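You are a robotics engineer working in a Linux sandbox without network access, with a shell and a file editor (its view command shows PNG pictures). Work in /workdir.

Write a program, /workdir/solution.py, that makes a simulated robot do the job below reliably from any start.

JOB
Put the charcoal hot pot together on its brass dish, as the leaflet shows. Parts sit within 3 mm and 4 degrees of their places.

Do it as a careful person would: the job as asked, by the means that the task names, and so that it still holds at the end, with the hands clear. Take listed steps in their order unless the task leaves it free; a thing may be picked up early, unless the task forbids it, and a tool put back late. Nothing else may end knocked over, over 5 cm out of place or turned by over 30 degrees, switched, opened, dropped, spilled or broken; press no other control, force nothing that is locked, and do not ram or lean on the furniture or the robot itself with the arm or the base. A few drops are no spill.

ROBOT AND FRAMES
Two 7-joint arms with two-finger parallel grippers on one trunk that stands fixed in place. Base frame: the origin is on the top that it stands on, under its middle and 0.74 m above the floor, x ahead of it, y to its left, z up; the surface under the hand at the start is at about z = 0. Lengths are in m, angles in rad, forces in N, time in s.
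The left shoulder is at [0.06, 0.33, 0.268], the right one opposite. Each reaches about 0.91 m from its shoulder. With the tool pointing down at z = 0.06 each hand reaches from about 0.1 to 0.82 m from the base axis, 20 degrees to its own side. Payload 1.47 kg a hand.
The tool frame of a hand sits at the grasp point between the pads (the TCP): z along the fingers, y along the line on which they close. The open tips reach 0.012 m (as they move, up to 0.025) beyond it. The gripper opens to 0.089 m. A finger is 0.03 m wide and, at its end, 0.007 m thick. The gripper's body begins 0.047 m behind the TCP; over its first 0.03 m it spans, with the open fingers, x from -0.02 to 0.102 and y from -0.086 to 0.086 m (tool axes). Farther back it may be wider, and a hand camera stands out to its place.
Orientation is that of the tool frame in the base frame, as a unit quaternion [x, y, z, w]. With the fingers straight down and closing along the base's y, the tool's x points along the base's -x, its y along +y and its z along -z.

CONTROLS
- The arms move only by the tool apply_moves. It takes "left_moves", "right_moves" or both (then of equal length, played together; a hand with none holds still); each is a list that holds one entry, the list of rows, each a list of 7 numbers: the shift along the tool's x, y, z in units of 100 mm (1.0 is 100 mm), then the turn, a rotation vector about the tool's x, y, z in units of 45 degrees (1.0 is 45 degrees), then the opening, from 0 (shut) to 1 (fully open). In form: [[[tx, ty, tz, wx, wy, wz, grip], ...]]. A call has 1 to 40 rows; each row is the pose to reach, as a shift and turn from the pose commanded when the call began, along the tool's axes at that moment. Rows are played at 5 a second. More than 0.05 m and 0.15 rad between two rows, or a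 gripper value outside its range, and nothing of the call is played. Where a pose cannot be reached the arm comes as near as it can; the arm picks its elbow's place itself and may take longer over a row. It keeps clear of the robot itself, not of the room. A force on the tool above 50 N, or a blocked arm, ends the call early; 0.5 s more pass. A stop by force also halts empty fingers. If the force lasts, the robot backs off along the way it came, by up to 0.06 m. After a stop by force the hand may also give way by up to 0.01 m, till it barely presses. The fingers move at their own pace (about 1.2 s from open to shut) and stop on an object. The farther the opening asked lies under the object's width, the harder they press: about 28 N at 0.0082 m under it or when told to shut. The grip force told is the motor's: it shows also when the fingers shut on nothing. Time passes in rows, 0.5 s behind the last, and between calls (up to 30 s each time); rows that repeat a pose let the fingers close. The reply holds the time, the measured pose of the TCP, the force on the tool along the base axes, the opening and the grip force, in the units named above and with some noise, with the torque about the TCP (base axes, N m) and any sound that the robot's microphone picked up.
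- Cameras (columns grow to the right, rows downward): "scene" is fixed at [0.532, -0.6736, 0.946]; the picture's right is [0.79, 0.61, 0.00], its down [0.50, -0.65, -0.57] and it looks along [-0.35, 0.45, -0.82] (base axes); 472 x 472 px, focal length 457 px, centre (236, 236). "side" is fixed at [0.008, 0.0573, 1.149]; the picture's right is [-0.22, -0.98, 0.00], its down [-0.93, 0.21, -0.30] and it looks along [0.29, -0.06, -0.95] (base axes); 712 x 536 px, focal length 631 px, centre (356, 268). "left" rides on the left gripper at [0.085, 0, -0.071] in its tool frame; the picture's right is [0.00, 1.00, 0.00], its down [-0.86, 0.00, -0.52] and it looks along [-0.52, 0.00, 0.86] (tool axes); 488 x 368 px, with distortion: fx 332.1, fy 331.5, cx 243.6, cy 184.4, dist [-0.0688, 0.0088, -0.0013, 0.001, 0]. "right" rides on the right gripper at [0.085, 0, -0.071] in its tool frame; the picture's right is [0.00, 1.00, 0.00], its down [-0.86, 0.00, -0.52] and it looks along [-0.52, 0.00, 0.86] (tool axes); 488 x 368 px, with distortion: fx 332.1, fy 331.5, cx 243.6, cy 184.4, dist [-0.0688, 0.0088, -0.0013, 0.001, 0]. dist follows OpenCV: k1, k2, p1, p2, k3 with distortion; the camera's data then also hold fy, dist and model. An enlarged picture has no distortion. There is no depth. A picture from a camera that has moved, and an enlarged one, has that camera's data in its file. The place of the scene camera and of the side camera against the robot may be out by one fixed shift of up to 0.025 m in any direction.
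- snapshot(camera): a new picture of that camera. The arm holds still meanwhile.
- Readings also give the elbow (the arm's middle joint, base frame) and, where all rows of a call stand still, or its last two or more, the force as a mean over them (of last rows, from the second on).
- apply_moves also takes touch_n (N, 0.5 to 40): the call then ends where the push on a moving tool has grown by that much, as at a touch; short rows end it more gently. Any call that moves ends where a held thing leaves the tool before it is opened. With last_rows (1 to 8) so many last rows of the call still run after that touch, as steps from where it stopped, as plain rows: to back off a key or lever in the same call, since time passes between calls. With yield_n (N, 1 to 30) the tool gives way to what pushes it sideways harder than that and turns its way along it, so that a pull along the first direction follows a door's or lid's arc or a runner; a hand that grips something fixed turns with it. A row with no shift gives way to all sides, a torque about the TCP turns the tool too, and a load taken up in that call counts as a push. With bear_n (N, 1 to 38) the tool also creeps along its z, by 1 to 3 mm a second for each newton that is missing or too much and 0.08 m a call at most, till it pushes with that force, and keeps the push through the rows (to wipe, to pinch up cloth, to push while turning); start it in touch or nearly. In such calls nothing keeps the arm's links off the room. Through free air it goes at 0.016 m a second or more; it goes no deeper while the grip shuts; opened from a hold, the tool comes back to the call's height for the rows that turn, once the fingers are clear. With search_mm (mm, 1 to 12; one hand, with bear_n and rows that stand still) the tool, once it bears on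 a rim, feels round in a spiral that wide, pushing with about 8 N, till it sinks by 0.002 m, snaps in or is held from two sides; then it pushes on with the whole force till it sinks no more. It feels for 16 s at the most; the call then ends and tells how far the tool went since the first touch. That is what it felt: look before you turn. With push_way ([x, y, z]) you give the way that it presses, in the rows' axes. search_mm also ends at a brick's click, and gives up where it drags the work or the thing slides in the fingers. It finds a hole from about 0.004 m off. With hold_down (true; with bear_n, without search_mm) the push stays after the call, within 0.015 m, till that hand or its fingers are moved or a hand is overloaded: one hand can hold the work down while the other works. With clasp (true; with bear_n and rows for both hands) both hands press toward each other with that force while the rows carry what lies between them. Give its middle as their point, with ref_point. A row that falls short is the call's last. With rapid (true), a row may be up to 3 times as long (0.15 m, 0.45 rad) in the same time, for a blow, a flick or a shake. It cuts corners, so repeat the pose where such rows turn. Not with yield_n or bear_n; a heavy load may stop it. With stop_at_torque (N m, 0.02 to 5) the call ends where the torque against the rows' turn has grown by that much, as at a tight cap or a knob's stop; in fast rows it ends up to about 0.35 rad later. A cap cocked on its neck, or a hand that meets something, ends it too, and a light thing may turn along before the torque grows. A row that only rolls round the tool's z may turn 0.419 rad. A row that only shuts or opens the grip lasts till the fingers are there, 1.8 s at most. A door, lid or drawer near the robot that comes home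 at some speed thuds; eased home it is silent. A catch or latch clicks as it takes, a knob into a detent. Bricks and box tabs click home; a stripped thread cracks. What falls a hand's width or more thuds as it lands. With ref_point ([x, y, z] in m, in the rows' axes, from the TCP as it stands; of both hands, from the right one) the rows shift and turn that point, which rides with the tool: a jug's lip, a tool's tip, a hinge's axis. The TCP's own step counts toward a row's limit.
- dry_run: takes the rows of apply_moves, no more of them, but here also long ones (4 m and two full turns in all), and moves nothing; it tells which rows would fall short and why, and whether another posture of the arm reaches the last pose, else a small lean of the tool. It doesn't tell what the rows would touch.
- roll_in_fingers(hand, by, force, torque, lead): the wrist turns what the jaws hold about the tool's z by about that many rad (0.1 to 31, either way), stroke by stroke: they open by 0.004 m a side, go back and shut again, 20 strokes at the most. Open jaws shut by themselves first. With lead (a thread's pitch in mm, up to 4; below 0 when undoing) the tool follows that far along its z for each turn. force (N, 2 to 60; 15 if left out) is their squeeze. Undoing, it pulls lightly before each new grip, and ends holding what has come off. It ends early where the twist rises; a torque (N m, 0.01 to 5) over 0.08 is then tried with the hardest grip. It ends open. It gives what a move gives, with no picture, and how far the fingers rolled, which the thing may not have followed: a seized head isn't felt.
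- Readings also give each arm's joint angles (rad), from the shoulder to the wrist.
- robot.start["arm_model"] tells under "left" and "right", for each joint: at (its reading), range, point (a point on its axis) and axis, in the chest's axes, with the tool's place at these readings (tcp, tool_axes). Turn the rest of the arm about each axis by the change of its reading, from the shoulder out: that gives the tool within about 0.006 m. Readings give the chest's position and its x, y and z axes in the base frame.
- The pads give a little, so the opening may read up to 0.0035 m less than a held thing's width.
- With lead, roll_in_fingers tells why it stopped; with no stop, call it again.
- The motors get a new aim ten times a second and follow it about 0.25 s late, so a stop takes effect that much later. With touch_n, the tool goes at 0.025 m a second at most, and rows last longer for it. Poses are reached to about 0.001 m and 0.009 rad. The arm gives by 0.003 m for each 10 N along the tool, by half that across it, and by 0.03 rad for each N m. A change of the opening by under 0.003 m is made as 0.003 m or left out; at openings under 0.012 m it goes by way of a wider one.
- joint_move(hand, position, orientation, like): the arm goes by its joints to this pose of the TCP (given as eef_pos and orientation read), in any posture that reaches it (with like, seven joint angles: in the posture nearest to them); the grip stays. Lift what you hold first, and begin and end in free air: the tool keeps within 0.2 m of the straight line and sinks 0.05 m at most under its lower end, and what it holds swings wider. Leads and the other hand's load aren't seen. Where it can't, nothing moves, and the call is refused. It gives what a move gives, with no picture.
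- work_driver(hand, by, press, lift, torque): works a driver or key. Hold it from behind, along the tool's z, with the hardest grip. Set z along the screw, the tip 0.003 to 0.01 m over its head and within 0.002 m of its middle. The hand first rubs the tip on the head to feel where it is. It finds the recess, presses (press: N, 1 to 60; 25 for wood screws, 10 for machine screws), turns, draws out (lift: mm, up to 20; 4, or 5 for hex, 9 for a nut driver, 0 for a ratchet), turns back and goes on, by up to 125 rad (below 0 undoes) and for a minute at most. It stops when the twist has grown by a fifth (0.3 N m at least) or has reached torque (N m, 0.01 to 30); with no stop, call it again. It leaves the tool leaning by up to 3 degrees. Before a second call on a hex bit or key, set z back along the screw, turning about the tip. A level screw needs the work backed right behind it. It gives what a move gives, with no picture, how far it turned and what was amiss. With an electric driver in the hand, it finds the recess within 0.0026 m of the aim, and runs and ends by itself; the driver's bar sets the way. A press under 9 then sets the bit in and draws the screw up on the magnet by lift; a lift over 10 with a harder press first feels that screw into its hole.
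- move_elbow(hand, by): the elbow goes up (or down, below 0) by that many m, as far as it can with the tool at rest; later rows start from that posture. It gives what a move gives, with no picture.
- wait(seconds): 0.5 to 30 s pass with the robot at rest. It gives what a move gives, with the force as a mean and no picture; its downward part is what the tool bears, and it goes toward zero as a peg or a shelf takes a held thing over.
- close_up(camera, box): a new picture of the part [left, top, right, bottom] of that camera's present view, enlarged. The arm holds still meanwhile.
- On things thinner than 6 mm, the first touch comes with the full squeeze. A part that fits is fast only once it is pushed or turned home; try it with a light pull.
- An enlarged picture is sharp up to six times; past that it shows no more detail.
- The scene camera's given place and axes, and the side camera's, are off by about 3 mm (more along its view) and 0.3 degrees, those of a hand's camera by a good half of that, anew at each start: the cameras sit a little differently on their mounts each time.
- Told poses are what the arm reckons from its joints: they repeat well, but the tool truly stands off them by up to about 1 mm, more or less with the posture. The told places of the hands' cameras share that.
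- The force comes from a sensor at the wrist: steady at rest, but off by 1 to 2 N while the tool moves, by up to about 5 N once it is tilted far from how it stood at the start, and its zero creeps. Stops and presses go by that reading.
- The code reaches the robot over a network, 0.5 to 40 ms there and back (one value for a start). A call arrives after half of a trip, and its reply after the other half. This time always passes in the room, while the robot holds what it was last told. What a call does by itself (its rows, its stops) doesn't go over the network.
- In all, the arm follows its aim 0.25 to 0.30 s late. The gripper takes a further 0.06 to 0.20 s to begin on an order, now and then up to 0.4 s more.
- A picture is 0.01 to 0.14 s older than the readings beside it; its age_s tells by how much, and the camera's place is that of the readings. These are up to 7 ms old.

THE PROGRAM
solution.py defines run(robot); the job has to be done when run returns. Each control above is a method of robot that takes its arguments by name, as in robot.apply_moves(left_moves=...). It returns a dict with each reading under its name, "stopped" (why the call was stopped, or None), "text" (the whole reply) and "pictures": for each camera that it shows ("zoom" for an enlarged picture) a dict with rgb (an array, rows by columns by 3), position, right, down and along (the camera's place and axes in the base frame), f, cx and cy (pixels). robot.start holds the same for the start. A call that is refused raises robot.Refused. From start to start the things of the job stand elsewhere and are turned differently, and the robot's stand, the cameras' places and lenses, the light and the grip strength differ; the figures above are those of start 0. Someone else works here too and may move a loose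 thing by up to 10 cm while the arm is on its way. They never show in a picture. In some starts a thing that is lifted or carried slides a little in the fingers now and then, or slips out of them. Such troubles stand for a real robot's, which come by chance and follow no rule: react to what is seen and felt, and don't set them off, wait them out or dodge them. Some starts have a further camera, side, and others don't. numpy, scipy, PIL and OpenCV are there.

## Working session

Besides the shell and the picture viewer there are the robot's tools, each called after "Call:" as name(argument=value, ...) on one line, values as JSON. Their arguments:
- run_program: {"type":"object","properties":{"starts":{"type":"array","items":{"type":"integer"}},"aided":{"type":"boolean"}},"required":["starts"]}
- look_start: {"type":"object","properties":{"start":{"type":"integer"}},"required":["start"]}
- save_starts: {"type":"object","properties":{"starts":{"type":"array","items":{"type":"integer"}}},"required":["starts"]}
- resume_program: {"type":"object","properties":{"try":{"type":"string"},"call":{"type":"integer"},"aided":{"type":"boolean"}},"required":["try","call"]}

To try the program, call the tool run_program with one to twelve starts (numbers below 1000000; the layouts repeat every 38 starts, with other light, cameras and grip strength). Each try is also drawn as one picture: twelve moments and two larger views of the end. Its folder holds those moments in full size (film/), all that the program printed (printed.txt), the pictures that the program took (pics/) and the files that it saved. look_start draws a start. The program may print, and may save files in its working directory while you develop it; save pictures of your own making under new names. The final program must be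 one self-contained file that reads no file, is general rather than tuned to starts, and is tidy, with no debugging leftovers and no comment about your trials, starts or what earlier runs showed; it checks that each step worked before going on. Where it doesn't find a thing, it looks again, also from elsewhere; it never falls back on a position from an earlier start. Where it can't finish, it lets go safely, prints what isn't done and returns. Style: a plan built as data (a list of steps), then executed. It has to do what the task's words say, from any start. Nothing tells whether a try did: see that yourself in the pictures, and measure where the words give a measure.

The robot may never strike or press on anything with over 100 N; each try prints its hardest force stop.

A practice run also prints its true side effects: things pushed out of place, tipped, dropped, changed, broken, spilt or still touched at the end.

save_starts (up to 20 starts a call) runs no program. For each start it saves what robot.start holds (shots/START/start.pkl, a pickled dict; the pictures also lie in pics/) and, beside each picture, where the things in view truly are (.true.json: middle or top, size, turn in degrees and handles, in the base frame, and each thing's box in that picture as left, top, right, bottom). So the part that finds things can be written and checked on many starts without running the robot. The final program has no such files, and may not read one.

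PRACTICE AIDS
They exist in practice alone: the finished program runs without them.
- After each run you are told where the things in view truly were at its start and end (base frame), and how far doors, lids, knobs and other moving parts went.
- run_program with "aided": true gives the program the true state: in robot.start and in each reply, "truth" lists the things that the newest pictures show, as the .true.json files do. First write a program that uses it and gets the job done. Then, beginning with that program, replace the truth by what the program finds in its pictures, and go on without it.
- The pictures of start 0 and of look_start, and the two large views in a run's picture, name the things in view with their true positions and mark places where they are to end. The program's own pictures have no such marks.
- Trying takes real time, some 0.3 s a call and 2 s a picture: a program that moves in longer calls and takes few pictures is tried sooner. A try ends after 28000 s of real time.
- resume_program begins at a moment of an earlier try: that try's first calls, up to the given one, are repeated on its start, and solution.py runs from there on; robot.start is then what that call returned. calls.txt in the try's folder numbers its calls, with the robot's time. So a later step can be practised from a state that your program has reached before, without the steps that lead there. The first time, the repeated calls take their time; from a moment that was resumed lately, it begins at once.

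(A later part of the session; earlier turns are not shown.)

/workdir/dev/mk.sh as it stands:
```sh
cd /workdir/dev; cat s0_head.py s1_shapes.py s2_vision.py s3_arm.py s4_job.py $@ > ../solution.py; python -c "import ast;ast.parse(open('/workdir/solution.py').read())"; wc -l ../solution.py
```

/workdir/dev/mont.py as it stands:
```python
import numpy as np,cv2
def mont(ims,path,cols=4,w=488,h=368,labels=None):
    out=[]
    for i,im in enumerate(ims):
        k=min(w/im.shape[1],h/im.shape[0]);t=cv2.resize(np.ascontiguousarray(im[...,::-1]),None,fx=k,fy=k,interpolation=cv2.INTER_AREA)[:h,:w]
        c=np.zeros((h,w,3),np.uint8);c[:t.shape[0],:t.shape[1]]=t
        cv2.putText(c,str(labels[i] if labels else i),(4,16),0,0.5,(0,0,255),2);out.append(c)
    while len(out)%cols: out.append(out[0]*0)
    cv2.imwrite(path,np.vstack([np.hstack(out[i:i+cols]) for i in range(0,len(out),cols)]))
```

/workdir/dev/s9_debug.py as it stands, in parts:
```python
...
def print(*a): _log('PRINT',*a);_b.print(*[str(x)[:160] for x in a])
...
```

```bash
cd /workdir/dev && cat s1_shapes.py
```

```text
# ---------------------------------------------------------------- shapes (given in mm)

COLOURS = "bcds"  # brass, copper, dark, steel


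class Outline:
    """A table of the signed distance to a polygon."""
    CELL = 0.25 * MM

    def __init__(self, corners):
        self.low = corners.min(0) - 30 * MM
        self.size = ((corners.max(0) + 30 * MM - self.low) / self.CELL).astype(int)
        inside = np.zeros(self.size[::-1], np.uint8)
        cells = np.round((corners - self.low) / self.CELL * 16).astype(np.int32)
        cv2.fillPoly(inside, [cells], 1, shift=4)
        self.table = self.CELL * (cv2.distanceTransform(1 - inside, cv2.DIST_L2, 5)
                                  - cv2.distanceTransform(inside, cv2.DIST_L2, 5) + inside)

    def distance(self, a, b):
        i, j = (a - self.low[0]) / self.CELL + 0.5, (b - self.low[1]) / self.CELL + 0.5
        column, row = np.clip(i, 0, self.size[0] - 1), np.clip(j, 0, self.size[1] - 1)
        beyond = np.maximum(np.abs(i - column), np.abs(j - row)) * self.CELL
        return self.table[row.astype(int), column.astype(int)] + beyond


def ring(radius, z, step=3 * MM):
    """Samples of a level circle, as rows of point and tangent."""
    a = around(int(np.clip(2 * np.pi * radius / step, 12, 108)))
    return np.c_[radius * np.cos(a), radius * np.sin(a), z + 0 * a, -np.sin(a), np.cos(a), 0 * a]


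def line(start, end, step=3 * MM):
    count = max(1, round(length(end - start) / step))
    share = (np.arange(count)[:, None] + 0.5) / count
    return np.c_[start + share * (end - start), np.tile(unit(end - start), (count, 1))]


def loop(corners):
    return np.vstack([line(a, b) for a, b in zip(corners, np.roll(corners, -1, 0))])


def moved_edges(pose, edges):
    return np.c_[apply(pose, edges[:, :3]), edges[:, 3:] @ pose[:3, :3].T]


class Lathe:
    """A profile (r, z) turned about the z axis; smooth corners show no edge."""

    def __init__(self, profile, colours, smooth=()):
        corners = np.array(profile) * MM
        self.sides = list(zip(corners, np.roll(corners, -1, 0)))
        on_axis = corners[0, 0] == 0
        self.outline = Outline(np.vstack([corners, corners[::-1] * (-1, 1)]) if on_axis else corners)
        self.edges = np.vstack([ring(r, z) for k, (r, z) in enumerate(corners) if r and k not in smooth])
        skin = [(ring(r, z, 5 * MM)[:, :3], COLOURS.index(colour))
                for (a, b), colour in zip(self.sides, itertools.cycle(colours))
                for r, z in line(a, b, 4 * MM)[:, :2] if r > 0]
        self.skin = np.vstack([points for points, _ in skin])
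        self.colours = np.concatenate([[colour] * len(points) for points, colour in skin])

    def distance(self, points):
        x, y = points[..., 0], points[..., 1]
        return self.outline.distance(np.sqrt(x * x + y * y), points[..., 2])

    def contours(self, eye):
        """The lines along which the outer walls turn away from the eye."""
        for (r0, z0), (r1, z1) in self.sides:
            if z1 - z0 > 3 * MM:
                cosine = (r0 + (r1 - r0) * (eye[2] - z0) / (z1 - z0)) / max(length(eye[:2]), 1e-9)
                for side in (-1, 1) if abs(cosine) < 1 else ():
                    out = heading(bearing(eye) + side * np.arccos(cosine))
                    yield line(r0 * out + z0 * UP, r1 * out + z1 * UP)


class Plate:
    """A polygon in the x-y plane, with a thickness."""

    def __init__(self, polygon, thickness, colour):
        corners = np.array(polygon) * MM
        self.half = thickness * MM / 2
        self.outline = Outline(corners)
        low, high = (np.c_[corners, np.full(len(corners), z)] for z in (-self.half, self.half))
        posts = [line(a, b) for a, b in zip(low, high)] if thickness > 8 else []
        self.edges = np.vstack([loop(low), loop(high)] + posts)
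        (x0, y0), (x1, y1) = corners.min(0), corners.max(0)
        grid = np.mgrid[x0:x1:4 * MM, y0:y1:4 * MM, 0:1].reshape(3, -1).T
        grid = grid[self.outline.distance(grid[:, 0], grid[:, 1]) < -MM]
        walls = [loop(low)[:, :3] + rise for rise in line(0 * UP, 2 * self.half * UP, 5 * MM)[:, :3]]
        self.skin = np.vstack([grid - self.half * UP, grid + self.half * UP] + walls)
        self.colours = np.full(len(self.skin), COLOURS.index(colour))

    def distance(self, points):
        return np.maximum(self.outline.distance(points[..., 0], points[..., 1]),
                          np.abs(points[..., 2]) - self.half)

    def contours(self, eye):
        return ()


class Wire:
    """A round wire bent along a polygon in the x-y plane."""

    def __init__(self, polygon, radius, colour):
        corners = np.array(polygon) * MM
        self.radius, self.outline = radius * MM, Outline(corners)
        self.core = loop(np.c_[corners, np.zeros(len(corners))])
        self.edges, self.skin = np.zeros((0, 6)), self.core[:, :3] + self.radius * UP
        self.colours = np.full(len(self.skin), COLOURS.index(colour))

    def distance(self, points):
        return np.hypot(self.outline.distance(points[..., 0], points[..., 1]), points[..., 2]) - self.radius

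    def contours(self, eye):
        across = self.radius * unit(np.cross(self.core[:, 3:], eye - self.core[:, :3]))
        return [self.core + side * np.c_[across, 0 * across] for side in (-1, 1)]


class Moved:
    """A solid at a pose."""

    def __init__(self, solid, pose):
        self.solid, self.pose, self.into = solid, pose, inverse(pose)
        self.edges, self.skin = moved_edges(pose, solid.edges), apply(pose, solid.skin)
        self.colours = solid.colours

    def distance(self, points):
        return self.solid.distance(apply(self.into, points))

    def contours(self, eye):
        return [moved_edges(self.pose, edges) for edges in self.solid.contours(apply(self.into, eye))]


class Shape:
    """A rigid union of solids. It looks the same in `fold` turns about z (0: in all)."""

    def __init__(self, name, solids, marks=(), fold=0):
        self.name, self.solids, self.fold = name, solids, fold
        self.edges = np.vstack([solid.edges for solid in solids] + list(marks))
        self.skin = np.vstack([solid.skin for solid in solids])
        self.colours = np.concatenate([solid.colours for solid in solids])
        self.cloud = np.vstack([self.edges[:, :3], self.skin[::3]])
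        low, high = self.cloud.min(0), self.cloud.max(0)
        self.middle = (low[2] + high[2]) / 2 * UP
        self.height = high[2]
        self.radius = length(self.cloud[:, :2]).max()
        self.bound = length(self.cloud - self.middle).max()

    def distance(self, points):
        return np.minimum.reduce([solid.distance(points) for solid in self.solids])

    def hides(self, points, eye):
        """Which points have this shape between them and the eye (all in its own frame)."""
        rays = unit(eye - points)
        along = ((self.middle - points) * rays).sum(1)
        half = np.sqrt(np.maximum(self.bound ** 2 - length(self.middle - points) ** 2 + along ** 2, 0))
        gone = np.maximum(along - half, 0.7 * MM)
        end = np.minimum(along + half, length(eye - points))
        hidden = np.zeros(len(points), bool)
        active = np.flatnonzero(gone < end)
        while len(active):
            steps = gone[active, None] + np.arange(6) * 1.2 * MM
            gaps = self.distance(points[active, None] + steps[..., None] * rays[active, None])
            hidden[active] = gaps.min(1) < -0.2 * MM
            gone[active] = steps[:, -1] + np.maximum(gaps[:, -1], 1.2 * MM)
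            active = active[~hidden[active] & (gone[active] < end[active])]
        return hidden

    def lines_from(self, eye):
        return np.vstack([self.edges] + [lines for solid in self.solids for lines in solid.contours(eye)])

    def edges_from(self, eye):
        edges = self.lines_from(eye)
        return edges[~self.hides(edges[:, :3], eye)]

    def skin_from(self, eye):
        """Up to 120 points of the surface that face the eye, and their colours."""
        facing = self.distance(self.skin + 3 * MM * unit(eye - self.skin))
        picked = np.flatnonzero(facing >= min(1.2 * MM, np.quantile(facing, 0.9)))
        picked = picked[::len(picked) // 120 + 1]
        picked = picked[~self.hides(self.skin[picked], eye)]
        return self.skin[picked], self.colours[picked]


Body = namedtuple("Body", "shape pose")


def middle_of(body):
    return apply(body.pose, body.shape.middle)


def cloud_of(body):
    return apply(body.pose, body.shape.cloud)


def nudged(body, step):
    """The body, shifted and turned about its middle by a step of six numbers."""
    middle = middle_of(body)
    return Body(body.shape, frame(middle + step[:3], step[3:]) @ frame(-middle) @ body.pose)


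def step_between(body, other):
    return np.r_[middle_of(other) - middle_of(body), turn_of(other.pose @ inverse(body.pose))]


def clearance(points, bodies, enough=0.03):
    """The least distance from the points to the bodies, up to `enough`."""
    for shape, pose in bodies:
        near = points[length(points - apply(pose, shape.middle)) < shape.bound + enough]
        if len(near):
            enough = min(enough, shape.distance(apply(inverse(pose), near)).min())
    return enough


def knob(x, top):
    profile = [(0, -22), (6.2, -22), (8.9, -7.7), (8.5, -2), (0, 0)]
    return Moved(Lathe(profile, "d", smooth=(1, 2)), frame((x * MM, 0, top * MM)))


def window(radius):
    sill = [radius * heading(angle * DEG) for angle in (-112.5, -101, -90, -79, -67.5)]
    return loop(np.vstack([sill + 12 * UP, sill[::-1] + 32 * UP]) * MM)


ON_EDGE = frame(turn=(np.pi / 2, 0, 0))  # puts a plate's polygon into the x-z plane
ACROSS = spun(np.pi / 2) @ ON_EDGE  # and into the y-z plane
SLOT = loop(np.array([(17, -2, 6), (38, -2, 6), (38, 2, 6), (17, 2, 6)]) * MM)
HANDLE = [(81, 17.4), (99, 15.2), (103.1, 10.5), (103.1, -10.5), (99, -15.2), (81, -17.4), (83, 0)]
FIN = [(44.5, 0), (63, 0), (80, 24), (80, 46), (42, 46), (41.5, 28)]

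DISH = Shape("brass dish", [Lathe(
    [(0, 0), (70, 0), (84.2, 18), (81, 19.3), (69.1, 5), (45.6, 5), (45.6, 12), (43.6, 14),
     (37.9, 14), (36.3, 12), (36.3, 5), (0, 5)], "b", smooth=(1,))])
PAN = Shape("ash pan", [Lathe(
    [(0, 0), (34.3, 0), (35.5, 1.2), (35.5, 26), (32.5, 26), (32.5, 4), (0, 4)], "s", smooth=(5,))])
STAND = Shape("fire stand", [Lathe(
    [(46.5, 0), (50.5, 0), (50.5, 62), (46.4, 62), (46.4, 40), (38, 40), (38, 36), (46.5, 36)], "b")],
    marks=[window(50.5), window(46.5)], fold=1)
GRATE = Shape("iron grate", [Lathe(
    [(0, 0), (43.8, 0), (45, 1.2), (45, 6), (6.1, 6), (6.1, 28), (4.5, 30), (0, 30)], "d")],
    marks=[moved_edges(spun(a), SLOT) for a in around(12)], fold=12)
BRIQUETTE = Shape("charcoal briquette", [Moved(
    Plate([23.5 * heading(a + np.pi / 2)[:2] for a in around(6)], 40, "d"), frame(20 * MM * UP))],
    marks=[ring(7 * MM, 0), ring(7 * MM, 40 * MM)], fold=6)
POT = Shape("copper pot", [Lathe(
    [(41.8, 0), (44.1, 0), (45.7, 1.8), (45.7, 10), (66, 10), (85, 40), (85, 68), (82, 68), (82, 41),
     (64.5, 14), (42.5, 14), (35.2, 66.2), (28, 120), (24.9, 120)], "cccccccsssscdd", smooth=(5, 8))]
    + [Moved(Wire(HANDLE, 2.7, "b"), frame(56 * MM * UP, a * UP)) for a in around(2)], fold=2)
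DIVIDER = Shape("broth divider", [Lathe([(39.9, 28), (43.4, 28), (43.4, 46), (39.9, 46)], "s")]
                + [Moved(Plate(FIN, 3, "s"), spun(a) @ ACROSS) for a in around(3)], fold=3)
LID = Shape("ring lid", [Lathe(
    [(76.5, 0), (79.2, 0), (81, 1.5), (81, 6), (87, 6), (87, 9), (77, 10.9), (34.9, 26.8),
     (34.9, 23.4), (76.5, 7.7)], "c"), knob(58, 43), knob(-58, 43)], fold=2)
PIPE = Shape("chimney pipe", [Lathe(
    [(21, 0), (23, 0), (24, 1.2), (24, 12), (28.5, 12), (24.1, 52), (21, 52)], "b")])
CAP = Shape("damper cap", [Lathe(
    [(0, 0), (19, 0), (20.2, 1.2), (20.2, 7), (27, 7), (27, 9), (6.6, 13), (0, 13)], "c"), knob(0, 33)])

# The gripper. A finger's origin is at the tip of its pad, which faces -y.
FULL_OPENING = 0.089
FINGER = Shape("finger", [Moved(Plate(polygon, width, "d"), ACROSS) for polygon, width in (
    ([(0, 0), (7, 0), (7, -44), (0, -44)], 30),
    ([(7, -9), (13.5, -9), (13.5, -44), (7, -44)], 17),
    ([(3, -44), (17, -44), (21, -52), (10, -66), (0, -66)], 27),
    ([(21, -52), (41, -72), (41, -84), (10, -84), (10, -66)], 18))])
PALM = Shape("palm", [Moved(Plate(polygon, width, "s"), ON_EDGE) for polygon, width in (
    ([(-20, -44), (20, -44), (28, -62), (38, -130), (45, -150), (45, -230), (-45, -230),
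      (-45, -150), (-38, -130), (-28, -62)], 100),
    ([(-54, -76), (-30, -76), (-30, -130), (-54, -130)], 34),
    ([(30, -108), (70, -80), (66, -70), (90, -56), (108, -90), (84, -106), (30, -128)], 28))])


def tip_reach(opening):
    """How far the fingertips stand beyond the TCP; the fingers swing on links."""
    return np.sqrt(0.055 ** 2 - (opening / 2 - 0.009) ** 2) - 0.030


def fingers(tool, opening):
    pad = frame((0, opening / 2, tip_reach(opening)))
    return [Body(FINGER, tool @ spun(side) @ pad) for side in (0, np.pi)]


def hand_cloud(tool, opening):
    return np.vstack([cloud_of(finger)[::2] for finger in fingers(tool, opening)]
                     + [apply(tool, PALM.cloud[::3])])
```

```bash
cd /workdir/dev && cat s2_vision.py; cat lib.py sf.py ed.py
```

```text
# ---------------------------------------------------------------- fitting shapes to pictures

def camera_pose(picture):
    pose = np.eye(4)
    pose[:3] = np.c_[picture["right"], picture["down"], picture["along"], picture["position"]]
    return frame(pose[:3, 3], turn_of(pose))


def ramp(value, zero, one):
    return np.clip((value - zero) / (one - zero), 0, 1)


def sample(image, pixels):
    return cv2.remap(image, pixels.astype(np.float32), None, cv2.INTER_LINEAR,
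                     borderMode=cv2.BORDER_REPLICATE)


def colour_maps(rgb):
    """How well each pixel suits brass, copper, dark and steel, each from 0 to 1."""
    red, green, blue = cv2.split(cv2.GaussianBlur(rgb.astype(np.float32), (0, 0), 1) + 6)
    redness, yellowness = np.log(red / green), np.log(green / blue)
    brass = ramp(yellowness, 0.28, 0.5) * ramp(yellowness - redness, 0.05, 0.22)
    copper = ramp(redness, 0.3, 0.45) * ramp(yellowness - redness, 0.25, 0.1)
    dark = ramp(red, 150, 110) * ramp(redness + yellowness, 0.65, 0.4)
    steel = ramp(green, 45, 85) * ramp(redness + yellowness, 0.75, 0.45)
    return cv2.merge([brass, copper, dark, steel])


class View:
    """An undistorted picture, with the poses of its camera and of the hand that bears it."""

    def __init__(self, picture, camera, tool, opening):
        self.rgb, self.focal = picture["rgb"], picture["f"]
        self.centre = np.array([picture["cx"], picture["cy"]]) - 0.5
        self.size = np.array(self.rgb.shape[1::-1])
        self.camera, self.tool = camera, tool
        self.fingers = fingers(tool, opening)
        self.colours = colour_maps(self.rgb)
        self.pyramid = [cv2.GaussianBlur(np.sqrt(self.rgb.astype(np.float32) + 5), (0, 0), 0.7)]
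        for _ in range(3):
            self.pyramid.append(cv2.pyrDown(self.pyramid[-1]))

    @property
    def eye(self):
        return self.camera[:3, 3]

    def project(self, points):
        local = (points - self.eye) @ self.camera[:3, :3]
        return local[..., :2] / np.maximum(local[..., 2:], 0.01) * self.focal + self.centre

    def sees(self, points, blockers=()):
        pixels = self.project(points)
        seen = ((pixels > 3) & (pixels < self.size - 4)).all(1)
        for shape, pose in [*self.fingers, *blockers]:
            into = inverse(pose)
            seen[seen] = ~shape.hides(apply(into, points[seen]), apply(into, self.eye))
        return seen

    def edges_of(self, body, blockers):
        """The body's edge samples that show in this view, in its own frame."""
        edges = body.shape.edges_from(apply(inverse(body.pose), self.eye))
        return edges[self.sees(apply(body.pose, edges[:, :3]), blockers)]

    def match(self, edges, spread):
        """Seek picture edges across the samples: gives normals, offsets (pixels) and weights."""
        level = int(np.clip(np.log2(spread / 2), 0, 3))
        pixels = self.project(edges[:, :3])
        along = unit(self.project(edges[:, :3] + 1e-5 * edges[:, 3:]) - pixels)
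        normals = along[:, ::-1] * (1, -1)
        reach = int(2.5 * spread / 2 ** level + 2)
        steps = np.arange(-reach, reach + 0.1, 0.5)
        strip = pixels[:, None] / 2 ** level + steps[:, None] * normals[:, None]
        shades = sum(sample(self.pyramid[level], strip + k * along[:, None]) for k in (-1.5, 0, 1.5)) / 3
        slope = length(shades[:, 2:] - shades[:, :-2])
        before, here, after = slope[:, :-2], slope[:, 1:-1], slope[:, 2:]
        peak = (here > before) & (here >= after)
        between = peak * 0.25 * (before - after) / np.minimum(before - 2 * here + after, -1e-6)
        offsets = (steps[2:-2] + between) * 2 ** level
        votes = peak * here ** 2 / (here ** 2 + 0.25 ** 2) * np.exp(-0.5 * (offsets / spread) ** 2)
        return normals, (votes * offsets).sum(1) / (votes.sum(1) + 1e-9), votes.max(1)

    def pull(self, edges, middle, width):
        """Normal equations for the shift and turn (about `middle`) that the edges ask for."""
        normals, offsets, weights = self.match(edges, width)
        points = edges[:, :3]
        flow = (self.project(points + 1e-5 * np.eye(3)[:, None]) - self.project(points)) / 1e-5
        by_shift = (flow * normals).sum(2).T
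        jacobian = np.c_[by_shift, np.cross(points - middle, by_shift)]
        weighted = jacobian.T * weights / (weights + 0.3)
        return weighted @ jacobian, weighted @ offsets

    def scale(self, point):
        """Pixels to the metre at that point."""
        return self.focal / length(point - self.eye)

    def colour_match(self, body, blockers):
        """How well the picture suits the body's colour at each skin sample that shows."""
        skin, colours = body.shape.skin_from(apply(inverse(body.pose), self.eye))
        points = apply(body.pose, skin)
        seen = self.sees(points, blockers)
        column, row = np.round(self.project(points[seen])).astype(int).T
        return self.colours[row, column, colours[seen]]


# How far a fit may take a pose from its guess: x, y, z, tilt about x and y, yaw.
FREE = np.array([0.02, 0.02, 0.01, 0.3, 0.3, 0.3])
LEVEL = np.array([0.02, 0.02, 0.3 * MM, 0.001, 0.001, 0.05])
SNUG = np.array([0.4 * MM, 0.4 * MM, 0.1 * MM, 0.001, 0.001, 0.001])
CONVINCING, CERTAIN = 0.45, 0.6  # the qualities at which a fit is believed, and a search ended


def fit(body, views, blockers=(), spread=4 * MM, slack=FREE, rounds=14):
    """Move the body until its edges lie on those of the pictures, from `spread` away at most."""
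    start, gone = body.pose, np.zeros(6)
    for turn in range(rounds):
        if turn % 5 == 0:
            shown = [(view, view.edges_of(body, blockers)) for view in views]
        middle = middle_of(body)
        firmness, pull = np.diag(slack ** -2.0), -gone / slack ** 2
        for view, edges in shown:
            if len(edges) >= 12:
                widest = max(spread * view.scale(middle), 1.0)
                width = widest * (0.8 / widest) ** min(1, turn / (rounds - 3))
                matrix, vector = view.pull(moved_edges(body.pose, edges), middle, width)
                firmness += matrix / (2.5 * width) ** 2
                pull += vector / (2.5 * width) ** 2
        step = np.linalg.solve(firmness, pull)
        gone += step
        body = nudged(body, step)
    drift = 0.0 if body.shape.fold else yaw_of(inverse(start) @ body.pose)
    return Body(body.shape, body.pose @ spun(-drift))


def doubt(body, view, blockers, slack):
    """The covariance of a pose that was fitted to this view alone."""
    firmness = np.diag(slack ** -2.0)
    edges = view.edges_of(body, blockers)
    if len(edges) >= 12:
        matrix, _ = view.pull(moved_edges(body.pose, edges), middle_of(body), 1.0)
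        firmness += matrix / (len(edges) + 50) / (0.1 * MM * view.scale(middle_of(body))) ** 2
    return inverse(firmness)


def votes(body, views, blockers=()):
    edge_votes, colour_votes = [np.zeros(15)], [np.zeros(1)]
    for view in views:
        edges = view.edges_of(body, blockers)
        if len(edges):
            width = max(0.7, 0.3 * MM * view.scale(middle_of(body)))
            edge_votes.append(view.match(moved_edges(body.pose, edges), width)[2])
            colour_votes.append(view.colour_match(body, blockers))
    return np.concatenate(edge_votes).mean(), np.concatenate(colour_votes).mean()


def quality(body, views, blockers=()):
    """How well edges and colours bear out that the body is there, from 0 to 1."""
    edge, colour = votes(body, views, blockers)
    return edge * ramp(colour, -0.1, 0.35)


def ranked(rated):
    return sorted(rated, key=lambda entry: -entry[0])


def best_of(bodies, views, blockers):
    """The quality and the body that suits the views best."""
    return ranked((quality(body, views, blockers), body) for body in bodies)[0]


def best_turn(body, views, blockers=(), slack=FREE):
    """The body, turned about its axis so that its window, handles, knobs or fins match."""
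    shape, pose = body
    if not shape.fold:
        return body
    turns = np.arange(0, 2 * np.pi / shape.fold, 4 * DEG)
    lines = shape.lines_from(10 * UP)
    telling = lines[np.abs(np.cross(unit(lines[:, :3] * (1, 1, 0)), lines[:, 3:])[:, 2]) < 0.999999]
    edges = np.vstack([moved_edges(spun(turn), telling[::len(telling) // 150 + 1]) for turn in turns])
    scores = np.zeros(len(edges))
    for view in views:
        seen = view.sees(apply(pose, edges[:, :3]), [body, *blockers])
        if seen.any():
            width = max(1.0, 1.2 * MM * view.scale(middle_of(body)))
            scores[seen] += view.match(moved_edges(pose, edges[seen]), width)[2] - 0.2
    scores = scores.reshape(len(turns), -1).sum(1)
    peaks = np.flatnonzero((scores >= np.roll(scores, 1)) & (scores >= np.roll(scores, -1)))
    rivals = [fit(Body(shape, pose @ spun(turns[k])), views, blockers, 2 * MM, slack, rounds=7)
              for k in sorted(peaks, key=lambda k: -scores[k])[:3]]
    return best_of(rivals, views, blockers)[1]


def best_fit(body, views, blockers=(), slack=FREE):
    """Fit from several guesses about the given one; gives the quality and body of the best."""
    strides = [stride for stride in np.diag([5 * MM] * 3 + [0.15] * 3)[:5] if (stride < slack).all()]
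    fits = [fit(body, views, blockers, 1.2 * MM, slack, rounds=10)]
    fits += [fit(nudged(body, step), views, blockers, 3 * MM, slack)
             for step in [np.zeros(6), *strides, *np.negative(strides)]]
    best = best_of(fits, views, blockers)[1]
    return best_of([best, fit(best, views, blockers, MM, slack, rounds=10)], views, blockers)


@lru_cache(maxsize=None)
def template(shape, tilt, direction, turn):
    """A shape's edges and colours as seen from above when it rests in that attitude."""
    pose = frame(turn=tilt * heading(direction)) @ spun(turn) @ frame(-shape.middle)
    pose[2, 3] -= apply(pose, shape.cloud)[:, 2].min()
    eye = apply(inverse(pose), 0.45 * UP)
    edges = moved_edges(pose, shape.edges_from(eye))
    edges = edges[np.abs(edges[:, 5]) < 0.8]
    skin, colours = shape.skin_from(eye)
    return pose, edges[::len(edges) // 160 + 1], apply(pose, skin), colours


def attitudes(shape, tilts):
    for tilt in tilts:
        directions = around(max(1, round(16 * np.sin(tilt * DEG))))
        turns = around(3) / 6 if shape is BRIQUETTE else [0.0]
        yield from itertools.product([tilt * DEG], directions, turns)


class Sweep:
    """Edges and colours of several views, laid over each other on level planes above the table."""
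    CELL, LAYER, MARGIN = 3 * MM, 8 * MM, 40

    def __init__(self, views, low, high):
        self.views = views
        self.origin = np.array(low) - self.MARGIN * self.CELL
        self.cells = ((np.array(high) - low) / self.CELL).astype(int)
        self.size = self.cells + 2 * self.MARGIN
        self.plans = [self.from_above(view) for view in views]
        self.layers = {}

    def from_above(self, view):
        """The view laid on the table: edge direction (2), colours (4) and where it shows (1)."""
        x, y = np.meshgrid(*[(np.arange(3 * count) - 1) * self.CELL / 3 for count in self.size])
        pixels = view.project(np.stack([x + self.origin[0], y + self.origin[1], 0 * x], -1))
        free = np.zeros(view.size[::-1], np.float32)
        free[4:-4, 4:-4] = 1
        for finger in view.fingers:
            for solid in finger.shape.solids:
                outline = view.project(apply(finger.pose, solid.edges[:, :3])).astype(np.int32)
                cv2.fillConvexPoly(free, cv2.convexHull(outline), 0)
        free = sample(cv2.erode(free, np.ones((11, 11))), pixels)
        shades = sample(view.pyramid[0], pixels)
        dx, dy = (cv2.Sobel(shades, -1, *order, scale=1 / 8) for order in ((1, 0), (0, 1)))
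        xx, yy, xy = (dx * dx).sum(2), (dy * dy).sum(2), (dx * dy).sum(2)
        direction = np.dstack([xx - yy, 2 * xy]) / (xx + yy + 0.25 ** 2)[..., None]
        plan = np.dstack([cv2.GaussianBlur(direction, (0, 0), 1.2), sample(view.colours, pixels),
                          np.ones_like(free)]) * free[..., None]
        return cv2.resize(plan, tuple(self.size), interpolation=cv2.INTER_AREA)

    def erase(self, body):
        """Take a body that has been found out of the views."""
        points = cloud_of(body)
        for view, plan in zip(self.views, self.plans):
            shadow = view.eye + (points - view.eye) * view.eye[2] / (view.eye[2] - points[:, 2:])
            cells = np.round((shadow[:, :2] - self.origin) / self.CELL).astype(np.int32)
            mask = cv2.fillConvexPoly(np.zeros(plan.shape[:2], np.uint8), cv2.convexHull(cells), 1)
            plan[mask > 0] = 0
        self.layers = {}

    def layer(self, index):
        if index not in self.layers:
            total = 0
            for view, plan in zip(self.views, self.plans):
                share = index * self.LAYER / view.eye[2]
                warp = np.c_[np.eye(2) * (1 - share), share * (view.eye[:2] - self.origin) / self.CELL]
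                total = total + cv2.warpAffine(plan, warp, tuple(self.size))
            self.layers[index] = np.moveaxis(total[..., :6] / (total[..., 6:] + 0.15), 2, 0).copy()
        return self.layers[index]

    def under(self, point):
        """What the views show at this offset from every place of the searched area."""
        column, row = np.round(point[:2] / self.CELL).astype(int) + self.MARGIN
        layer = self.layer(round(point[2] / self.LAYER))
        return layer[:, row:row + self.cells[1], column:column + self.cells[0]]

    def guesses(self, shape, attitude, floor):
        """The likeliest places of the shape in one attitude, as pairs of score and body."""
        pose, edges, skin, colours = template(shape, *attitude)
        edge_score, colour_score = np.zeros((2, *self.cells[::-1]), np.float32)
        for edge in edges:
            maps, angle = self.under(edge[:3] + floor * UP), 2 * bearing(edge[3:])
            edge_score -= cv2.addWeighted(maps[0], np.cos(angle), maps[1], np.sin(angle), 0)
        for point, colour in zip(skin, colours):
            colour_score += self.under(point + floor * UP)[2 + colour]
        score = edge_score / len(edges) * ramp(colour_score / len(skin), 0.05, 0.6)
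        main = np.bincount(colours).argmax()
        if COLOURS[main] in "bc":
            about = ring(min(shape.bound + 0.012, 0.115), floor)[::4, :3]
            score *= 1 - 0.9 * sum(self.under(point)[2 + main] for point in about) / len(about)
        for _ in range(3):
            _, best, _, cell = cv2.minMaxLoc(score)
            place = self.origin + (np.array(cell) + self.MARGIN) * self.CELL
            yield best, Body(shape, frame((*place, floor)) @ pose)
            cv2.circle(score, cell, 5, -1, -1)

    def find(self, shape, others, tilts, floors=(5 * MM,)):
        """Search for a shape clear of the other bodies; gives qualities and bodies, best first."""
        guesses = [guess for attitude in attitudes(shape, tilts) for floor in floors
                   for guess in self.guesses(shape, attitude, floor)]
        found, places = [], np.zeros((0, 3))
        for _, body in ranked(guesses):
            if (length(places - middle_of(body)) < 0.035).sum() > len(tilts) or overlaps(body, others):
                continue
            places = np.vstack([places, middle_of(body)])
            views = [view for view in self.views if view.sees(cloud_of(body)[::20]).mean() > 0.3]
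            body = best_turn(fit(body, views, others, 4 * MM, rounds=10), views, others)
            if not overlaps(body, others):
                found = ranked(found + [(quality(body, views, others), body)])
            if len(places) >= 4 * len(tilts) or found and found[0][0] > CERTAIN:
                break
        return found


def overlaps(body, others):
    """Whether a body would stick in the table or in another body."""
    points = cloud_of(body)[::3]
    if points[:, 2].min() < -8 * MM:
        return True
    return any((shape.distance(apply(inverse(pose), points)) < 0).mean() > 0.1 for shape, pose in others
               if length(middle_of(body) - apply(pose, shape.middle)) < body.shape.bound + shape.bound)


import os
os.environ['OMP_NUM_THREADS']=os.environ['OPENBLAS_NUM_THREADS']='1'
for _f in ('s0_head','s1_shapes','s2_vision','s3_arm','s4_job'):
    if os.path.exists(f'/workdir/dev/{_f}.py'): exec(compile(open(f'/workdir/dev/{_f}.py').read(),f'/workdir/dev/{_f}.py','exec'))
import pickle,glob,time,sys,json
from mont import mont
TN={'brass dish':DISH,'ash pan':PAN,'brass fire stand':STAND,'iron grate':GRATE,'charcoal briquette':BRIQUETTE,'copper hot pot':POT,'broth divider':DIVIDER,'copper ring lid':LID,'chimney pipe':PIPE,'damper cap':CAP}
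NT={v:k for k,v in TN.items()}
def mkview(d): return View(d['picture'],d['pose'],d['tool'],d['opening'])
def err(body,t):
    c=min((apply(body.pose@spun(a),body.shape.middle+[0,0.0183*(body.shape is DIVIDER),0]) for a in around(3)),key=lambda c:length(c-t['centre']))
    f=body.shape.fold
    return ((c-t['centre'])*1000).round(1),round(tilt_of(body.pose)/DEG-t['tilt'],1),round(wrap(bearing(body.pose[:3,0])/DEG-t['yaw'],360/f),1) if f else 0
def draw(view,bodies,blockers=()):
    im=view.rgb.copy()
    for b in bodies:
        e=view.edges_of(b,blockers)
        if len(e)==0: continue
        e=moved_edges(b.pose,e);w=view.match(e,1)[2]
        for (x,y),q in zip(view.project(e[:,:3]),w): im[int(round(y)),int(round(x))]=(0,255,0) if q>.3 else (0,60,255)
    return im
def oldview(d,key='zoom',w=0.089):
    tool=np.eye(4);tool[:3,:3]=d['R'];tool[:3,3]=d['p']
    return View(d[key],camera_pose(d[key]),tool,d.get('w',w))
def tbody(t):
    s=TN[t['name']];pose=frame(t['centre'],(0,0,t['yaw']*DEG))@frame(-s.middle-[0,0.0183*(s is DIVIDER),0])
    return Body(s,pose)
def tr(d,name=None):
    T=d['truth'];name=name or d['name']
    if isinstance(T,dict): return T if T.get('name')==name else T.get(name)
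    return next((t for t in T if t['name']==name),None)
SN={s.name:s for s in [*NT,PALM,FINGER]}
def rview(run,n):
    d=pickle.load(open(f'/workdir/runs/{run}/v{n:03d}.pkl','rb'))
    return View(dict(rgb=cv2.imdecode(d['png'],1),f=d['f'],cx=d['c'][0],cy=d['c'][1]),d['pose'],d['tool'],d['opening'])
def rfits(run): return pickle.load(open(f'/workdir/runs/{run}/fits.pkl','rb'))
def rfit(run,f):
    return Body(SN[f['name']],f['guess']),Body(SN[f['name']],f['pose']),[rview(run,n) for n in f['views']],[Body(SN[n],p) for n,p in f['blockers']]
def draw(view,bodies,blockers=()):
    im=view.rgb.copy()
    for b in bodies:
        e=view.edges_of(b,blockers)
        if len(e)==0: continue
        e=moved_edges(b.pose,e);w=view.match(e,1)[2]
        for (x,y),q in zip(np.round(view.project(e[:,:3])-.5).astype(int),w): im[y:y+2,x:x+2]=(0,255,0) if q>.3 else (0,60,255)
    return im
SN['hot pot']=DISH
from lib import *
ims=[];lab=[]
for a in sys.argv[1:]:
    if 'start' in a: run=a;F=rfits(run);continue
    if a[0]=='v': ims.append(rview(run,int(a[1:])).rgb);lab.append(a);continue
    g,b,vs,bl=rfit(run,F[int(a)])
    for v in vs: ims.append(draw(v,[b],bl));lab.append(f"{a} {b.shape.name} {F[int(a)]['q']:.2f}")
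mont(ims,'/tmp/a.png',min(4,len(ims)),labels=lab)
class Ed:
    def __init__(s,f): s.f='/workdir/dev/'+f;s.s=open(s.f).read()
    def __enter__(s): return s
    def __exit__(s,t,*a):
        if t is None: open(s.f,'w').write(s.s)
    def __call__(s,a,b):
        assert s.s.count(a)==1,(s.s.count(a),a)
        s.s=s.s.replace(a,b)
    def cut(s,a,b,new):
        i=s.s.index(a);j=s.s.index(b,i) if b else len(s.s)
        s.s=s.s[:i]+new+s.s[j:]
```

```bash
cd /workdir && ls; ls runs 2>/dev/null | tail -20; ls tries 2>/dev/null | tail -20
```

```text
dev
pics
runs
shots
solution.py
start0
summ.py
008_start13
008_start14
008_start18
008_start2
008_start20
008_start23
008_start24
008_start3
008_start5
008_start7
008_start8
009_start0
009_start18
009_start5
010_start1
010_start13
010_start2
010_start3
010_start6
010_start7
```

```bash
cd /workdir/runs; ls 010_start3 | grep -v '^v' ; grep -n "PRINT\|STOP" 010_start3/log.txt | head -8; n=$(grep -n "row 1 steps" 010_start3/log.txt | head -1 | cut -d: -f1); sed -n "$((n-10)),$((n+3))p" 010_start3/log.txt | cut -c1-400; tail -22 010_start3/calls.txt | cut -c1-300
```

```text
calls.txt
film
film.png
fits.pkl
log.txt
pics
printed.txt
solution.py
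84: 279.6 c140 PRINT fit the iron grate: the iron grate has moved
252: 646.5 c329 PRINT fit the chimney pipe: the left hand did not get there: row 1 steps farther than a row can; nothing moved
253: 647.3 c331 PRINT fit the chimney pipe: the left hand did not get there: row 1 steps farther than a row can; nothing moved
254: 648.1 c333 PRINT fit the chimney pipe: the left hand did not get there: row 1 steps farther than a row can; nothing moved
255: 648.9 c335 PRINT fit the chimney pipe: the left hand did not get there: row 1 steps farther than a row can; nothing moved
256: 649.7 c337 PRINT fit the chimney pipe: the left hand did not get there: row 1 steps farther than a row can; nothing moved
257: 650.5 c339 PRINT fit the chimney pipe: the left hand did not get there: row 1 steps farther than a row can; nothing moved
258: 650.5 c339 PRINT Not done: fit the chimney pipe; fit the damper cap
 627.8 c318    fit#121 chimney pipe ['l109'] q 0.83 (0.83/0.93) n 155 moved [0.6 0.  0.5] [-0.1  0.2  0. ] 0.6s
 632.7 c321    fit#122 chimney pipe ['r110'] q 0.58 (0.58/0.75) n 180 moved [-2.2  1.5 -0.8] [-1.1 -0.4 -0. ] 0.6s
 632.7 c321    fit#123 ring lid ['r110'] q 0.63 (0.63/0.65) n 339 moved [-1.   0.4  0.2] [0.  0.  0.5] 0.4s
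 632.7 c321    fit#124 chimney pipe ['l111'] q 0.77 (0.77/0.58) n 155 moved [-0.4 -0.1  0.1] [-0.2  0.  -0. ] 0.5s
 632.7 c321    fit#125 ring lid ['l111'] q 0.73 (0.73/0.88) n 268 moved [ 0.4 -0.4  0.4] [-0.  0. -0.] 0.5s
 632.7 c321   relate chimney pipe [ 0.2 -0.1 21.6] tilt 0.6 yaw 150.4
 639.1 c323   feel True left [-1.   0.1 -4.1] F [-0.4, -0.1, 0.3] stopped in row 13 (left hand): the force on the tool changed
 640.6 c324   grip left 0.0586 0.0588
 642.6 c325   feel False left [ 0.4 -0.2  0. ] F [-0.2, -0.1, -0.1] None
 645.3 c327   grip left 0.089 0.0888
 646.5 c329 PRINT fit the chimney pipe: the left hand did not get there: row 1 steps farther than a row can; nothing moved
 647.3 c331 PRINT fit the chimney pipe: the left hand did not get there: row 1 steps farther than a row can; nothing moved
 648.1 c333 PRINT fit the chimney pipe: the left hand did not get there: row 1 steps farther than a row can; nothing moved
 648.9 c335 PRINT fit the chimney pipe: the left hand did not get there: row 1 steps farther than a row can; nothing moved
312 620.5 s apply_moves
313 620.6 s close_up
314 622.2 s apply_moves
315 624.7 s apply_moves
316 626.5 s apply_moves
317 627.8 s apply_moves
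318 627.9 s close_up
319 632.7 s apply_moves
320 632.7 s close_up
321 632.7 s close_up
322 635.7 s apply_moves
323 639.1 s apply_moves
324 640.6 s apply_moves
325 642.6 s apply_moves
326 643.8 s apply_moves
327 645.3 s apply_moves
328 646.5 s apply_moves
329 647.3 s apply_moves
330 648.1 s apply_moves
331 648.9 s apply_moves
332 649.7 s apply_moves
333 650.5 s apply_moves
```

```bash
cd /workdir/runs; n=$(grep -n "fell short" 010_start13/log.txt | head -1 | cut -d: -f1); sed -n "$((n-10)),$((n+5))p" 010_start13/log.txt | cut -c1-300; grep grasp 010_start13/log.txt; tail -16 010_start13/calls.txt | cut -c1-300
```

```text
 482.1 c251   feel False left [-0.3  0.4  0.2] F [0.0, -0.4, -0.7] None
 482.1 c253    fit#88 broth divider ['l88'] q 0.77 (0.77/0.91) n 327 moved [ 0.4  0.6 -0.3] [ 0.1 -0.2 -0.1] 1.3s
 482.1 c253    fit#89 copper pot ['l88'] q 0.75 (0.75/0.88) n 510 moved [ 0.  -0.1 -0.5] [ 0. -0.  0.] 0.9s
 482.1 c253    fit#90 broth divider ['r89'] q 0.50 (0.50/0.35) n 101 moved [ 0.  -0.1  0.5] [ 0.7  0.3 -0.2] 1.1s
 482.1 c253    fit#91 copper pot ['r89'] q 0.69 (0.69/0.65) n 354 moved [-0.3 -0.2  0.1] [ 0.  -0.  -0.2] 1.0s
 482.1 c253   relate broth divider [-0.5 -0.6 41.2] tilt 0.3 yaw -120.2
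 493.6 c256   feel False left [-0.1 -0.3 -3.4] F [-0.2, -0.5, 3.7] None
 495.3 c257   grip right 0.014 0.014
 497.2 c258   feel False left [ 0.3 -0.1  3. ] F [-0.4, -0.5, -0.2] None
 500.5 c260   grip right 0.089 0.0888
 501.9 c261 PRINT fit the broth divider: the right hand did not get there: it fell short
 501.9 c262    fit#92 copper pot ['l90'] q 0.74 (0.74/0.81) n 568 moved [-0.  -0.1 -0.4] [ 0.1 -0.   0. ] 0.8s
 503.4 c263 PRINT fit the broth divider: the right hand did not get there: it fell short
 503.4 c264    fit#93 copper pot ['l91'] q 0.74 (0.74/0.81) n 569 moved [-0.  -0.  -0.5] [ 0.1 -0.  -0. ] 0.8s
 505.1 c265 PRINT fit the broth divider: the right hand did not get there: it fell short
 505.1 c266    fit#94 copper pot ['l92'] q 0.74 (0.74/0.83) n 568 moved [-0.  -0.  -0.5] [ 0.1 -0.  -0.1] 0.8s
 141.2 c69  grasp left pitch 30 [ 0.14  0.44  0.04  0.03 -0.24  0.27] [ 0.36 -0.29  0.04 -0.76  0.45  0.26]
 169.6 c86  grasp left pitch 15 [ 0.15  0.92  0.04 -0.05 -0.2   0.17] [ 0.36 -0.27  0.04  0.1   0.05  0.26]
 215.1 c113  grasp left pitch 0 [ 0.35  1.06  0.08 -0.11  0.   -0.  ] [ 0.35 -0.14  0.08 -0.03 -0.    0.  ]
 296.8 c155  grasp right pitch 0 [ 0.41  1.38  0.04 -0.08  0.    0.  ] [ 0.66  1.03  0.08  0.02 -0.   -0.  ]
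 345.6 c181  grasp left pitch 0 [ 0.25  0.25  0.05 -0.34 -0.   -0.  ] [ 0.35 -0.28  0.09 -0.25 -0.    0.  ]
 389.0 c207  grasp left pitch 0 [ 0.52  0.55  0.13  0.9   0.   -0.  ] [ 0.35 -0.28  0.17  0.8  -0.   -0.  ]
 451.4 c238  grasp right pitch 0 [ 0.3   1.07  0.06  0.09  0.01 -0.12] [ 0.66  0.93  0.12 -1.45 -0.    0.  ]
256 493.6 s apply_moves
257 495.3 s apply_moves
258 497.2 s apply_moves
259 498.4 s apply_moves
260 500.5 s apply_moves
261 501.9 s apply_moves
262 501.9 s close_up
263 503.4 s apply_moves
264 503.5 s close_up
265 505.1 s apply_moves
266 505.1 s close_up
267 506.7 s apply_moves
268 506.8 s close_up
269 508.4 s apply_moves
270 508.4 s close_up
271 510.0 s apply_moves
```

```bash
cd /workdir/dev; cat > x1.py <<'EOF'

def run(robot):
    s=robot.start
    print(s.keys())
    for n in('left','right'): print(n,s[n+'_eef_pos'],s[n+'_orientation'],s[n+'_joint angles'],s[n+'_elbow'])
    for n in('left','right'):
        r=robot.dry_run(**{n+'_moves':[[[0,0,-0.08,0,0,0,1],[0,0,-0.3,0,0,0,1],[0,0,-0.6,0,0,0,1]]]})
        print(r['text'][:500])
    print(s['arm_model']['left']['range'] if 'arm_model' in s else '')
EOF
sh mk.sh x1.py
```

```text
1375 ../solution.py
```

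Call:
resume_program(try="010_start3", call=329)

```text
start 3: the program ran to its end; ended at 647 s after 2 calls; force stops 0; side effects: none; picture: runs/011_start3/film.png
truly, at the start (base frame, m): brass dish middle [0.428, -0.203, 0.01], turned 98.0 degrees; ash pan middle [0.213, 0.086, 0.023], turned -178.0 degrees; brass fire stand middle [0.171, 0.222, 0.037], turned -100.0 degrees; iron grate middle [0.194, -0.36, 0.023], turned 165.0 degrees; charcoal briquette middle [0.336, 0.006, 0.03], turned 88.0 degrees; copper hot pot middle [0.394, 0.238, 0.07], turned 113.0 degrees; broth divider middle [0.171, -0.569, 0.026], turned 115.0 degrees; copper ring lid middle [0.471, -0.542, 0.032], turned -165.0 degrees; chimney pipe middle [0.483, 0.017, 0.036], turned 163.0 degrees; damper cap middle [0.442, -0.348, 0.027], turned 70.0 degrees; white board middle [0.361, 0.156, 0.005], turned -90.0 degrees; hot pot leaflet middle [0.638, -0.196, 0.133], turned -90.0 degrees; cream board middle [0.363, -0.494, 0.005], turned -91.0 degrees
truly, at the end (base frame, m): brass dish middle [0.428, -0.203, 0.01], turned 98.0 degrees; ash pan middle [0.428, -0.203, 0.018], turned -178.0 degrees; brass fire stand middle [0.428, -0.202, 0.036], turned 178.0 degrees; iron grate middle [0.428, -0.202, 0.06], turned 179.0 degrees; charcoal briquette middle [0.427, -0.202, 0.071], turned 118.0 degrees; copper hot pot middle [0.428, -0.202, 0.117], turned -1.0 degrees; broth divider middle [0.428, -0.221, 0.094], turned 179.0 degrees; copper ring lid middle [0.429, -0.203, 0.141], turned -2.0 degrees; chimney pipe middle [0.429, -0.202, 0.191], turned 132.0 degrees; damper cap middle [0.442, -0.348, 0.027], turned 70.0 degrees; hot pot leaflet middle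 [0.638, -0.196, 0.133], turned -90.0 degrees; cream board middle [0.363, -0.494, 0.005], turned -91.0 degrees
dict_keys(['stopped', 'text', 'time', 'left_eef_pos', 'left_orientation', 'left_ft_force', 'left_wrist_torque', 'left_opening', 'left_grasp_force', 'left_joint angles', 'left_elbow', 'left hand out of reach, approached as far as the arm can', 'right_eef_pos', 'right_orientation', 'right_ft_force', 'right_wrist_torque', 'right_opening', 'right_grasp_force', 'right_joint angles', 'right_elbow', "left joints allow a turn about the tool's z of", 'chest position', 'chest axes', 'pictures', 'arm_model'])
left [0.4276, -0.1993, 0.3298] [0.857, -0.516, -0.003, -0.004] [0.937, 0.92, 0.143, 0.361, -0.124, 1.873, -0.096] [0.211, 0.112, 0.404]
right [0.4881, -0.4239, 0.3432] [0.759, -0.581, -0.233, -0.178] [2.084, -0.187, -2.48, 1.574, 0.358, 1.785, 0.934] [0.1349, -0.397, 0.5479]
left hand would fall short: row 1, 2, 3 (row 1: the arm is stretched; short by 0.006 m and 0.0 rad; no clear posture reaches the last pose from here; it does with the tool turned by [-0.157, -0.506, 0.0] rad about the base axes)
every row is in reach
[[-3.05433, 3.05433], [-2.02458, 2.05949], [-3.05433, 3.05433], [-0.05236, 3.15905], [-3.05433, 3.05433], [-1.65806, 3.10669], [-3.05433, 3.05433]]
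```

Call:
resume_program(try="010_start13", call=263)

```text
start 13: the program ran to its end; ended at 503 s after 2 calls; force stops 0; side effects: none; picture: runs/012_start13/film.png
truly, at the start (base frame, m): brass dish middle [0.4, 0.234, 0.01], turned -1.0 degrees; ash pan middle [0.182, 0.385, 0.019], turned 176.0 degrees; brass fire stand middle [0.272, 0.609, 0.041], turned -176.0 degrees; iron grate middle [0.137, 0.072, 0.015], turned 135.0 degrees; charcoal briquette middle [0.304, 0.391, 0.03], turned -155.0 degrees; copper hot pot middle [0.501, 0.6, 0.07], turned 173.0 degrees; broth divider middle [0.192, -0.14, 0.031], turned -143.0 degrees; copper ring lid middle [0.42, -0.236, 0.032], turned 67.0 degrees; chimney pipe middle [0.485, 0.412, 0.036], turned 147.0 degrees; damper cap middle [0.393, 0.056, 0.027], turned -26.0 degrees; cream board middle [0.347, -0.081, 0.005], turned -89.0 degrees; hot pot leaflet middle [0.638, 0.23, 0.133], turned -90.0 degrees; white board middle [0.363, 0.54, 0.005], turned -90.0 degrees
truly, at the end (base frame, m): brass dish middle [0.4, 0.234, 0.01], turned -1.0 degrees; ash pan middle [0.4, 0.233, 0.018], turned 77.0 degrees; brass fire stand middle [0.4, 0.234, 0.036], turned 120.0 degrees; iron grate middle [0.4, 0.235, 0.06], turned 120.0 degrees; charcoal briquette middle [0.4, 0.234, 0.071], turned 180.0 degrees; copper hot pot middle [0.401, 0.234, 0.117], turned 120.0 degrees; broth divider middle [0.385, 0.226, 0.094], turned 120.0 degrees; copper ring lid middle [0.42, -0.236, 0.032], turned 67.0 degrees; chimney pipe middle [0.485, 0.412, 0.036], turned 147.0 degrees; damper cap middle [0.393, 0.056, 0.027], turned -26.0 degrees; hot pot leaflet middle [0.638, 0.23, 0.133],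 turned -90.0 degrees; white board middle [0.363, 0.54, 0.005], turned -90.0 degrees; cream board middle [0.347, -0.081, 0.005], turned -89.0 degrees
dict_keys(['stopped', 'text', 'time', 'left_eef_pos', 'left_orientation', 'left_ft_force', 'left_wrist_torque', 'left_opening', 'left_grasp_force', 'left_joint angles', 'left_elbow', 'right_eef_pos', 'right_orientation', 'right_ft_force', 'right_wrist_torque', 'right_opening', 'right_grasp_force', 'right_joint angles', 'right_elbow', 'right hand out of reach, approached as far as the arm can', "right joints allow a turn about the tool's z of", 'chest position', 'chest axes', 'pictures', 'arm_model'])
left [0.4594, 0.4558, 0.3426] [0.759, 0.583, -0.229, 0.177] [-0.211, 0.122, -0.37, 1.606, 0.438, 1.861, 0.754] [0.1379, 0.3659, 0.5528]
right [0.4535, 0.2017, 0.3014] [0.966, -0.259, -0.001, -0.001] [0.939, 0.923, -0.024, 0.445, 0.024, 1.773, 1.452] [0.218, -0.117, 0.403]
every row is in reach
right hand would fall short: row 1, 2, 3 (row 1: the arm is stretched; short by 0.006 m and 0.0 rad; no clear posture reaches the last pose from here; it does with the tool turned by [0.454, -0.262, 0.0] rad about the base axes)
[[-3.05433, 3.05433], [-2.02458, 2.05949], [-3.05433, 3.05433], [-0.05236, 3.15905], [-3.05433, 3.05433], [-1.65806, 3.10669], [-3.05433, 3.05433]]
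```

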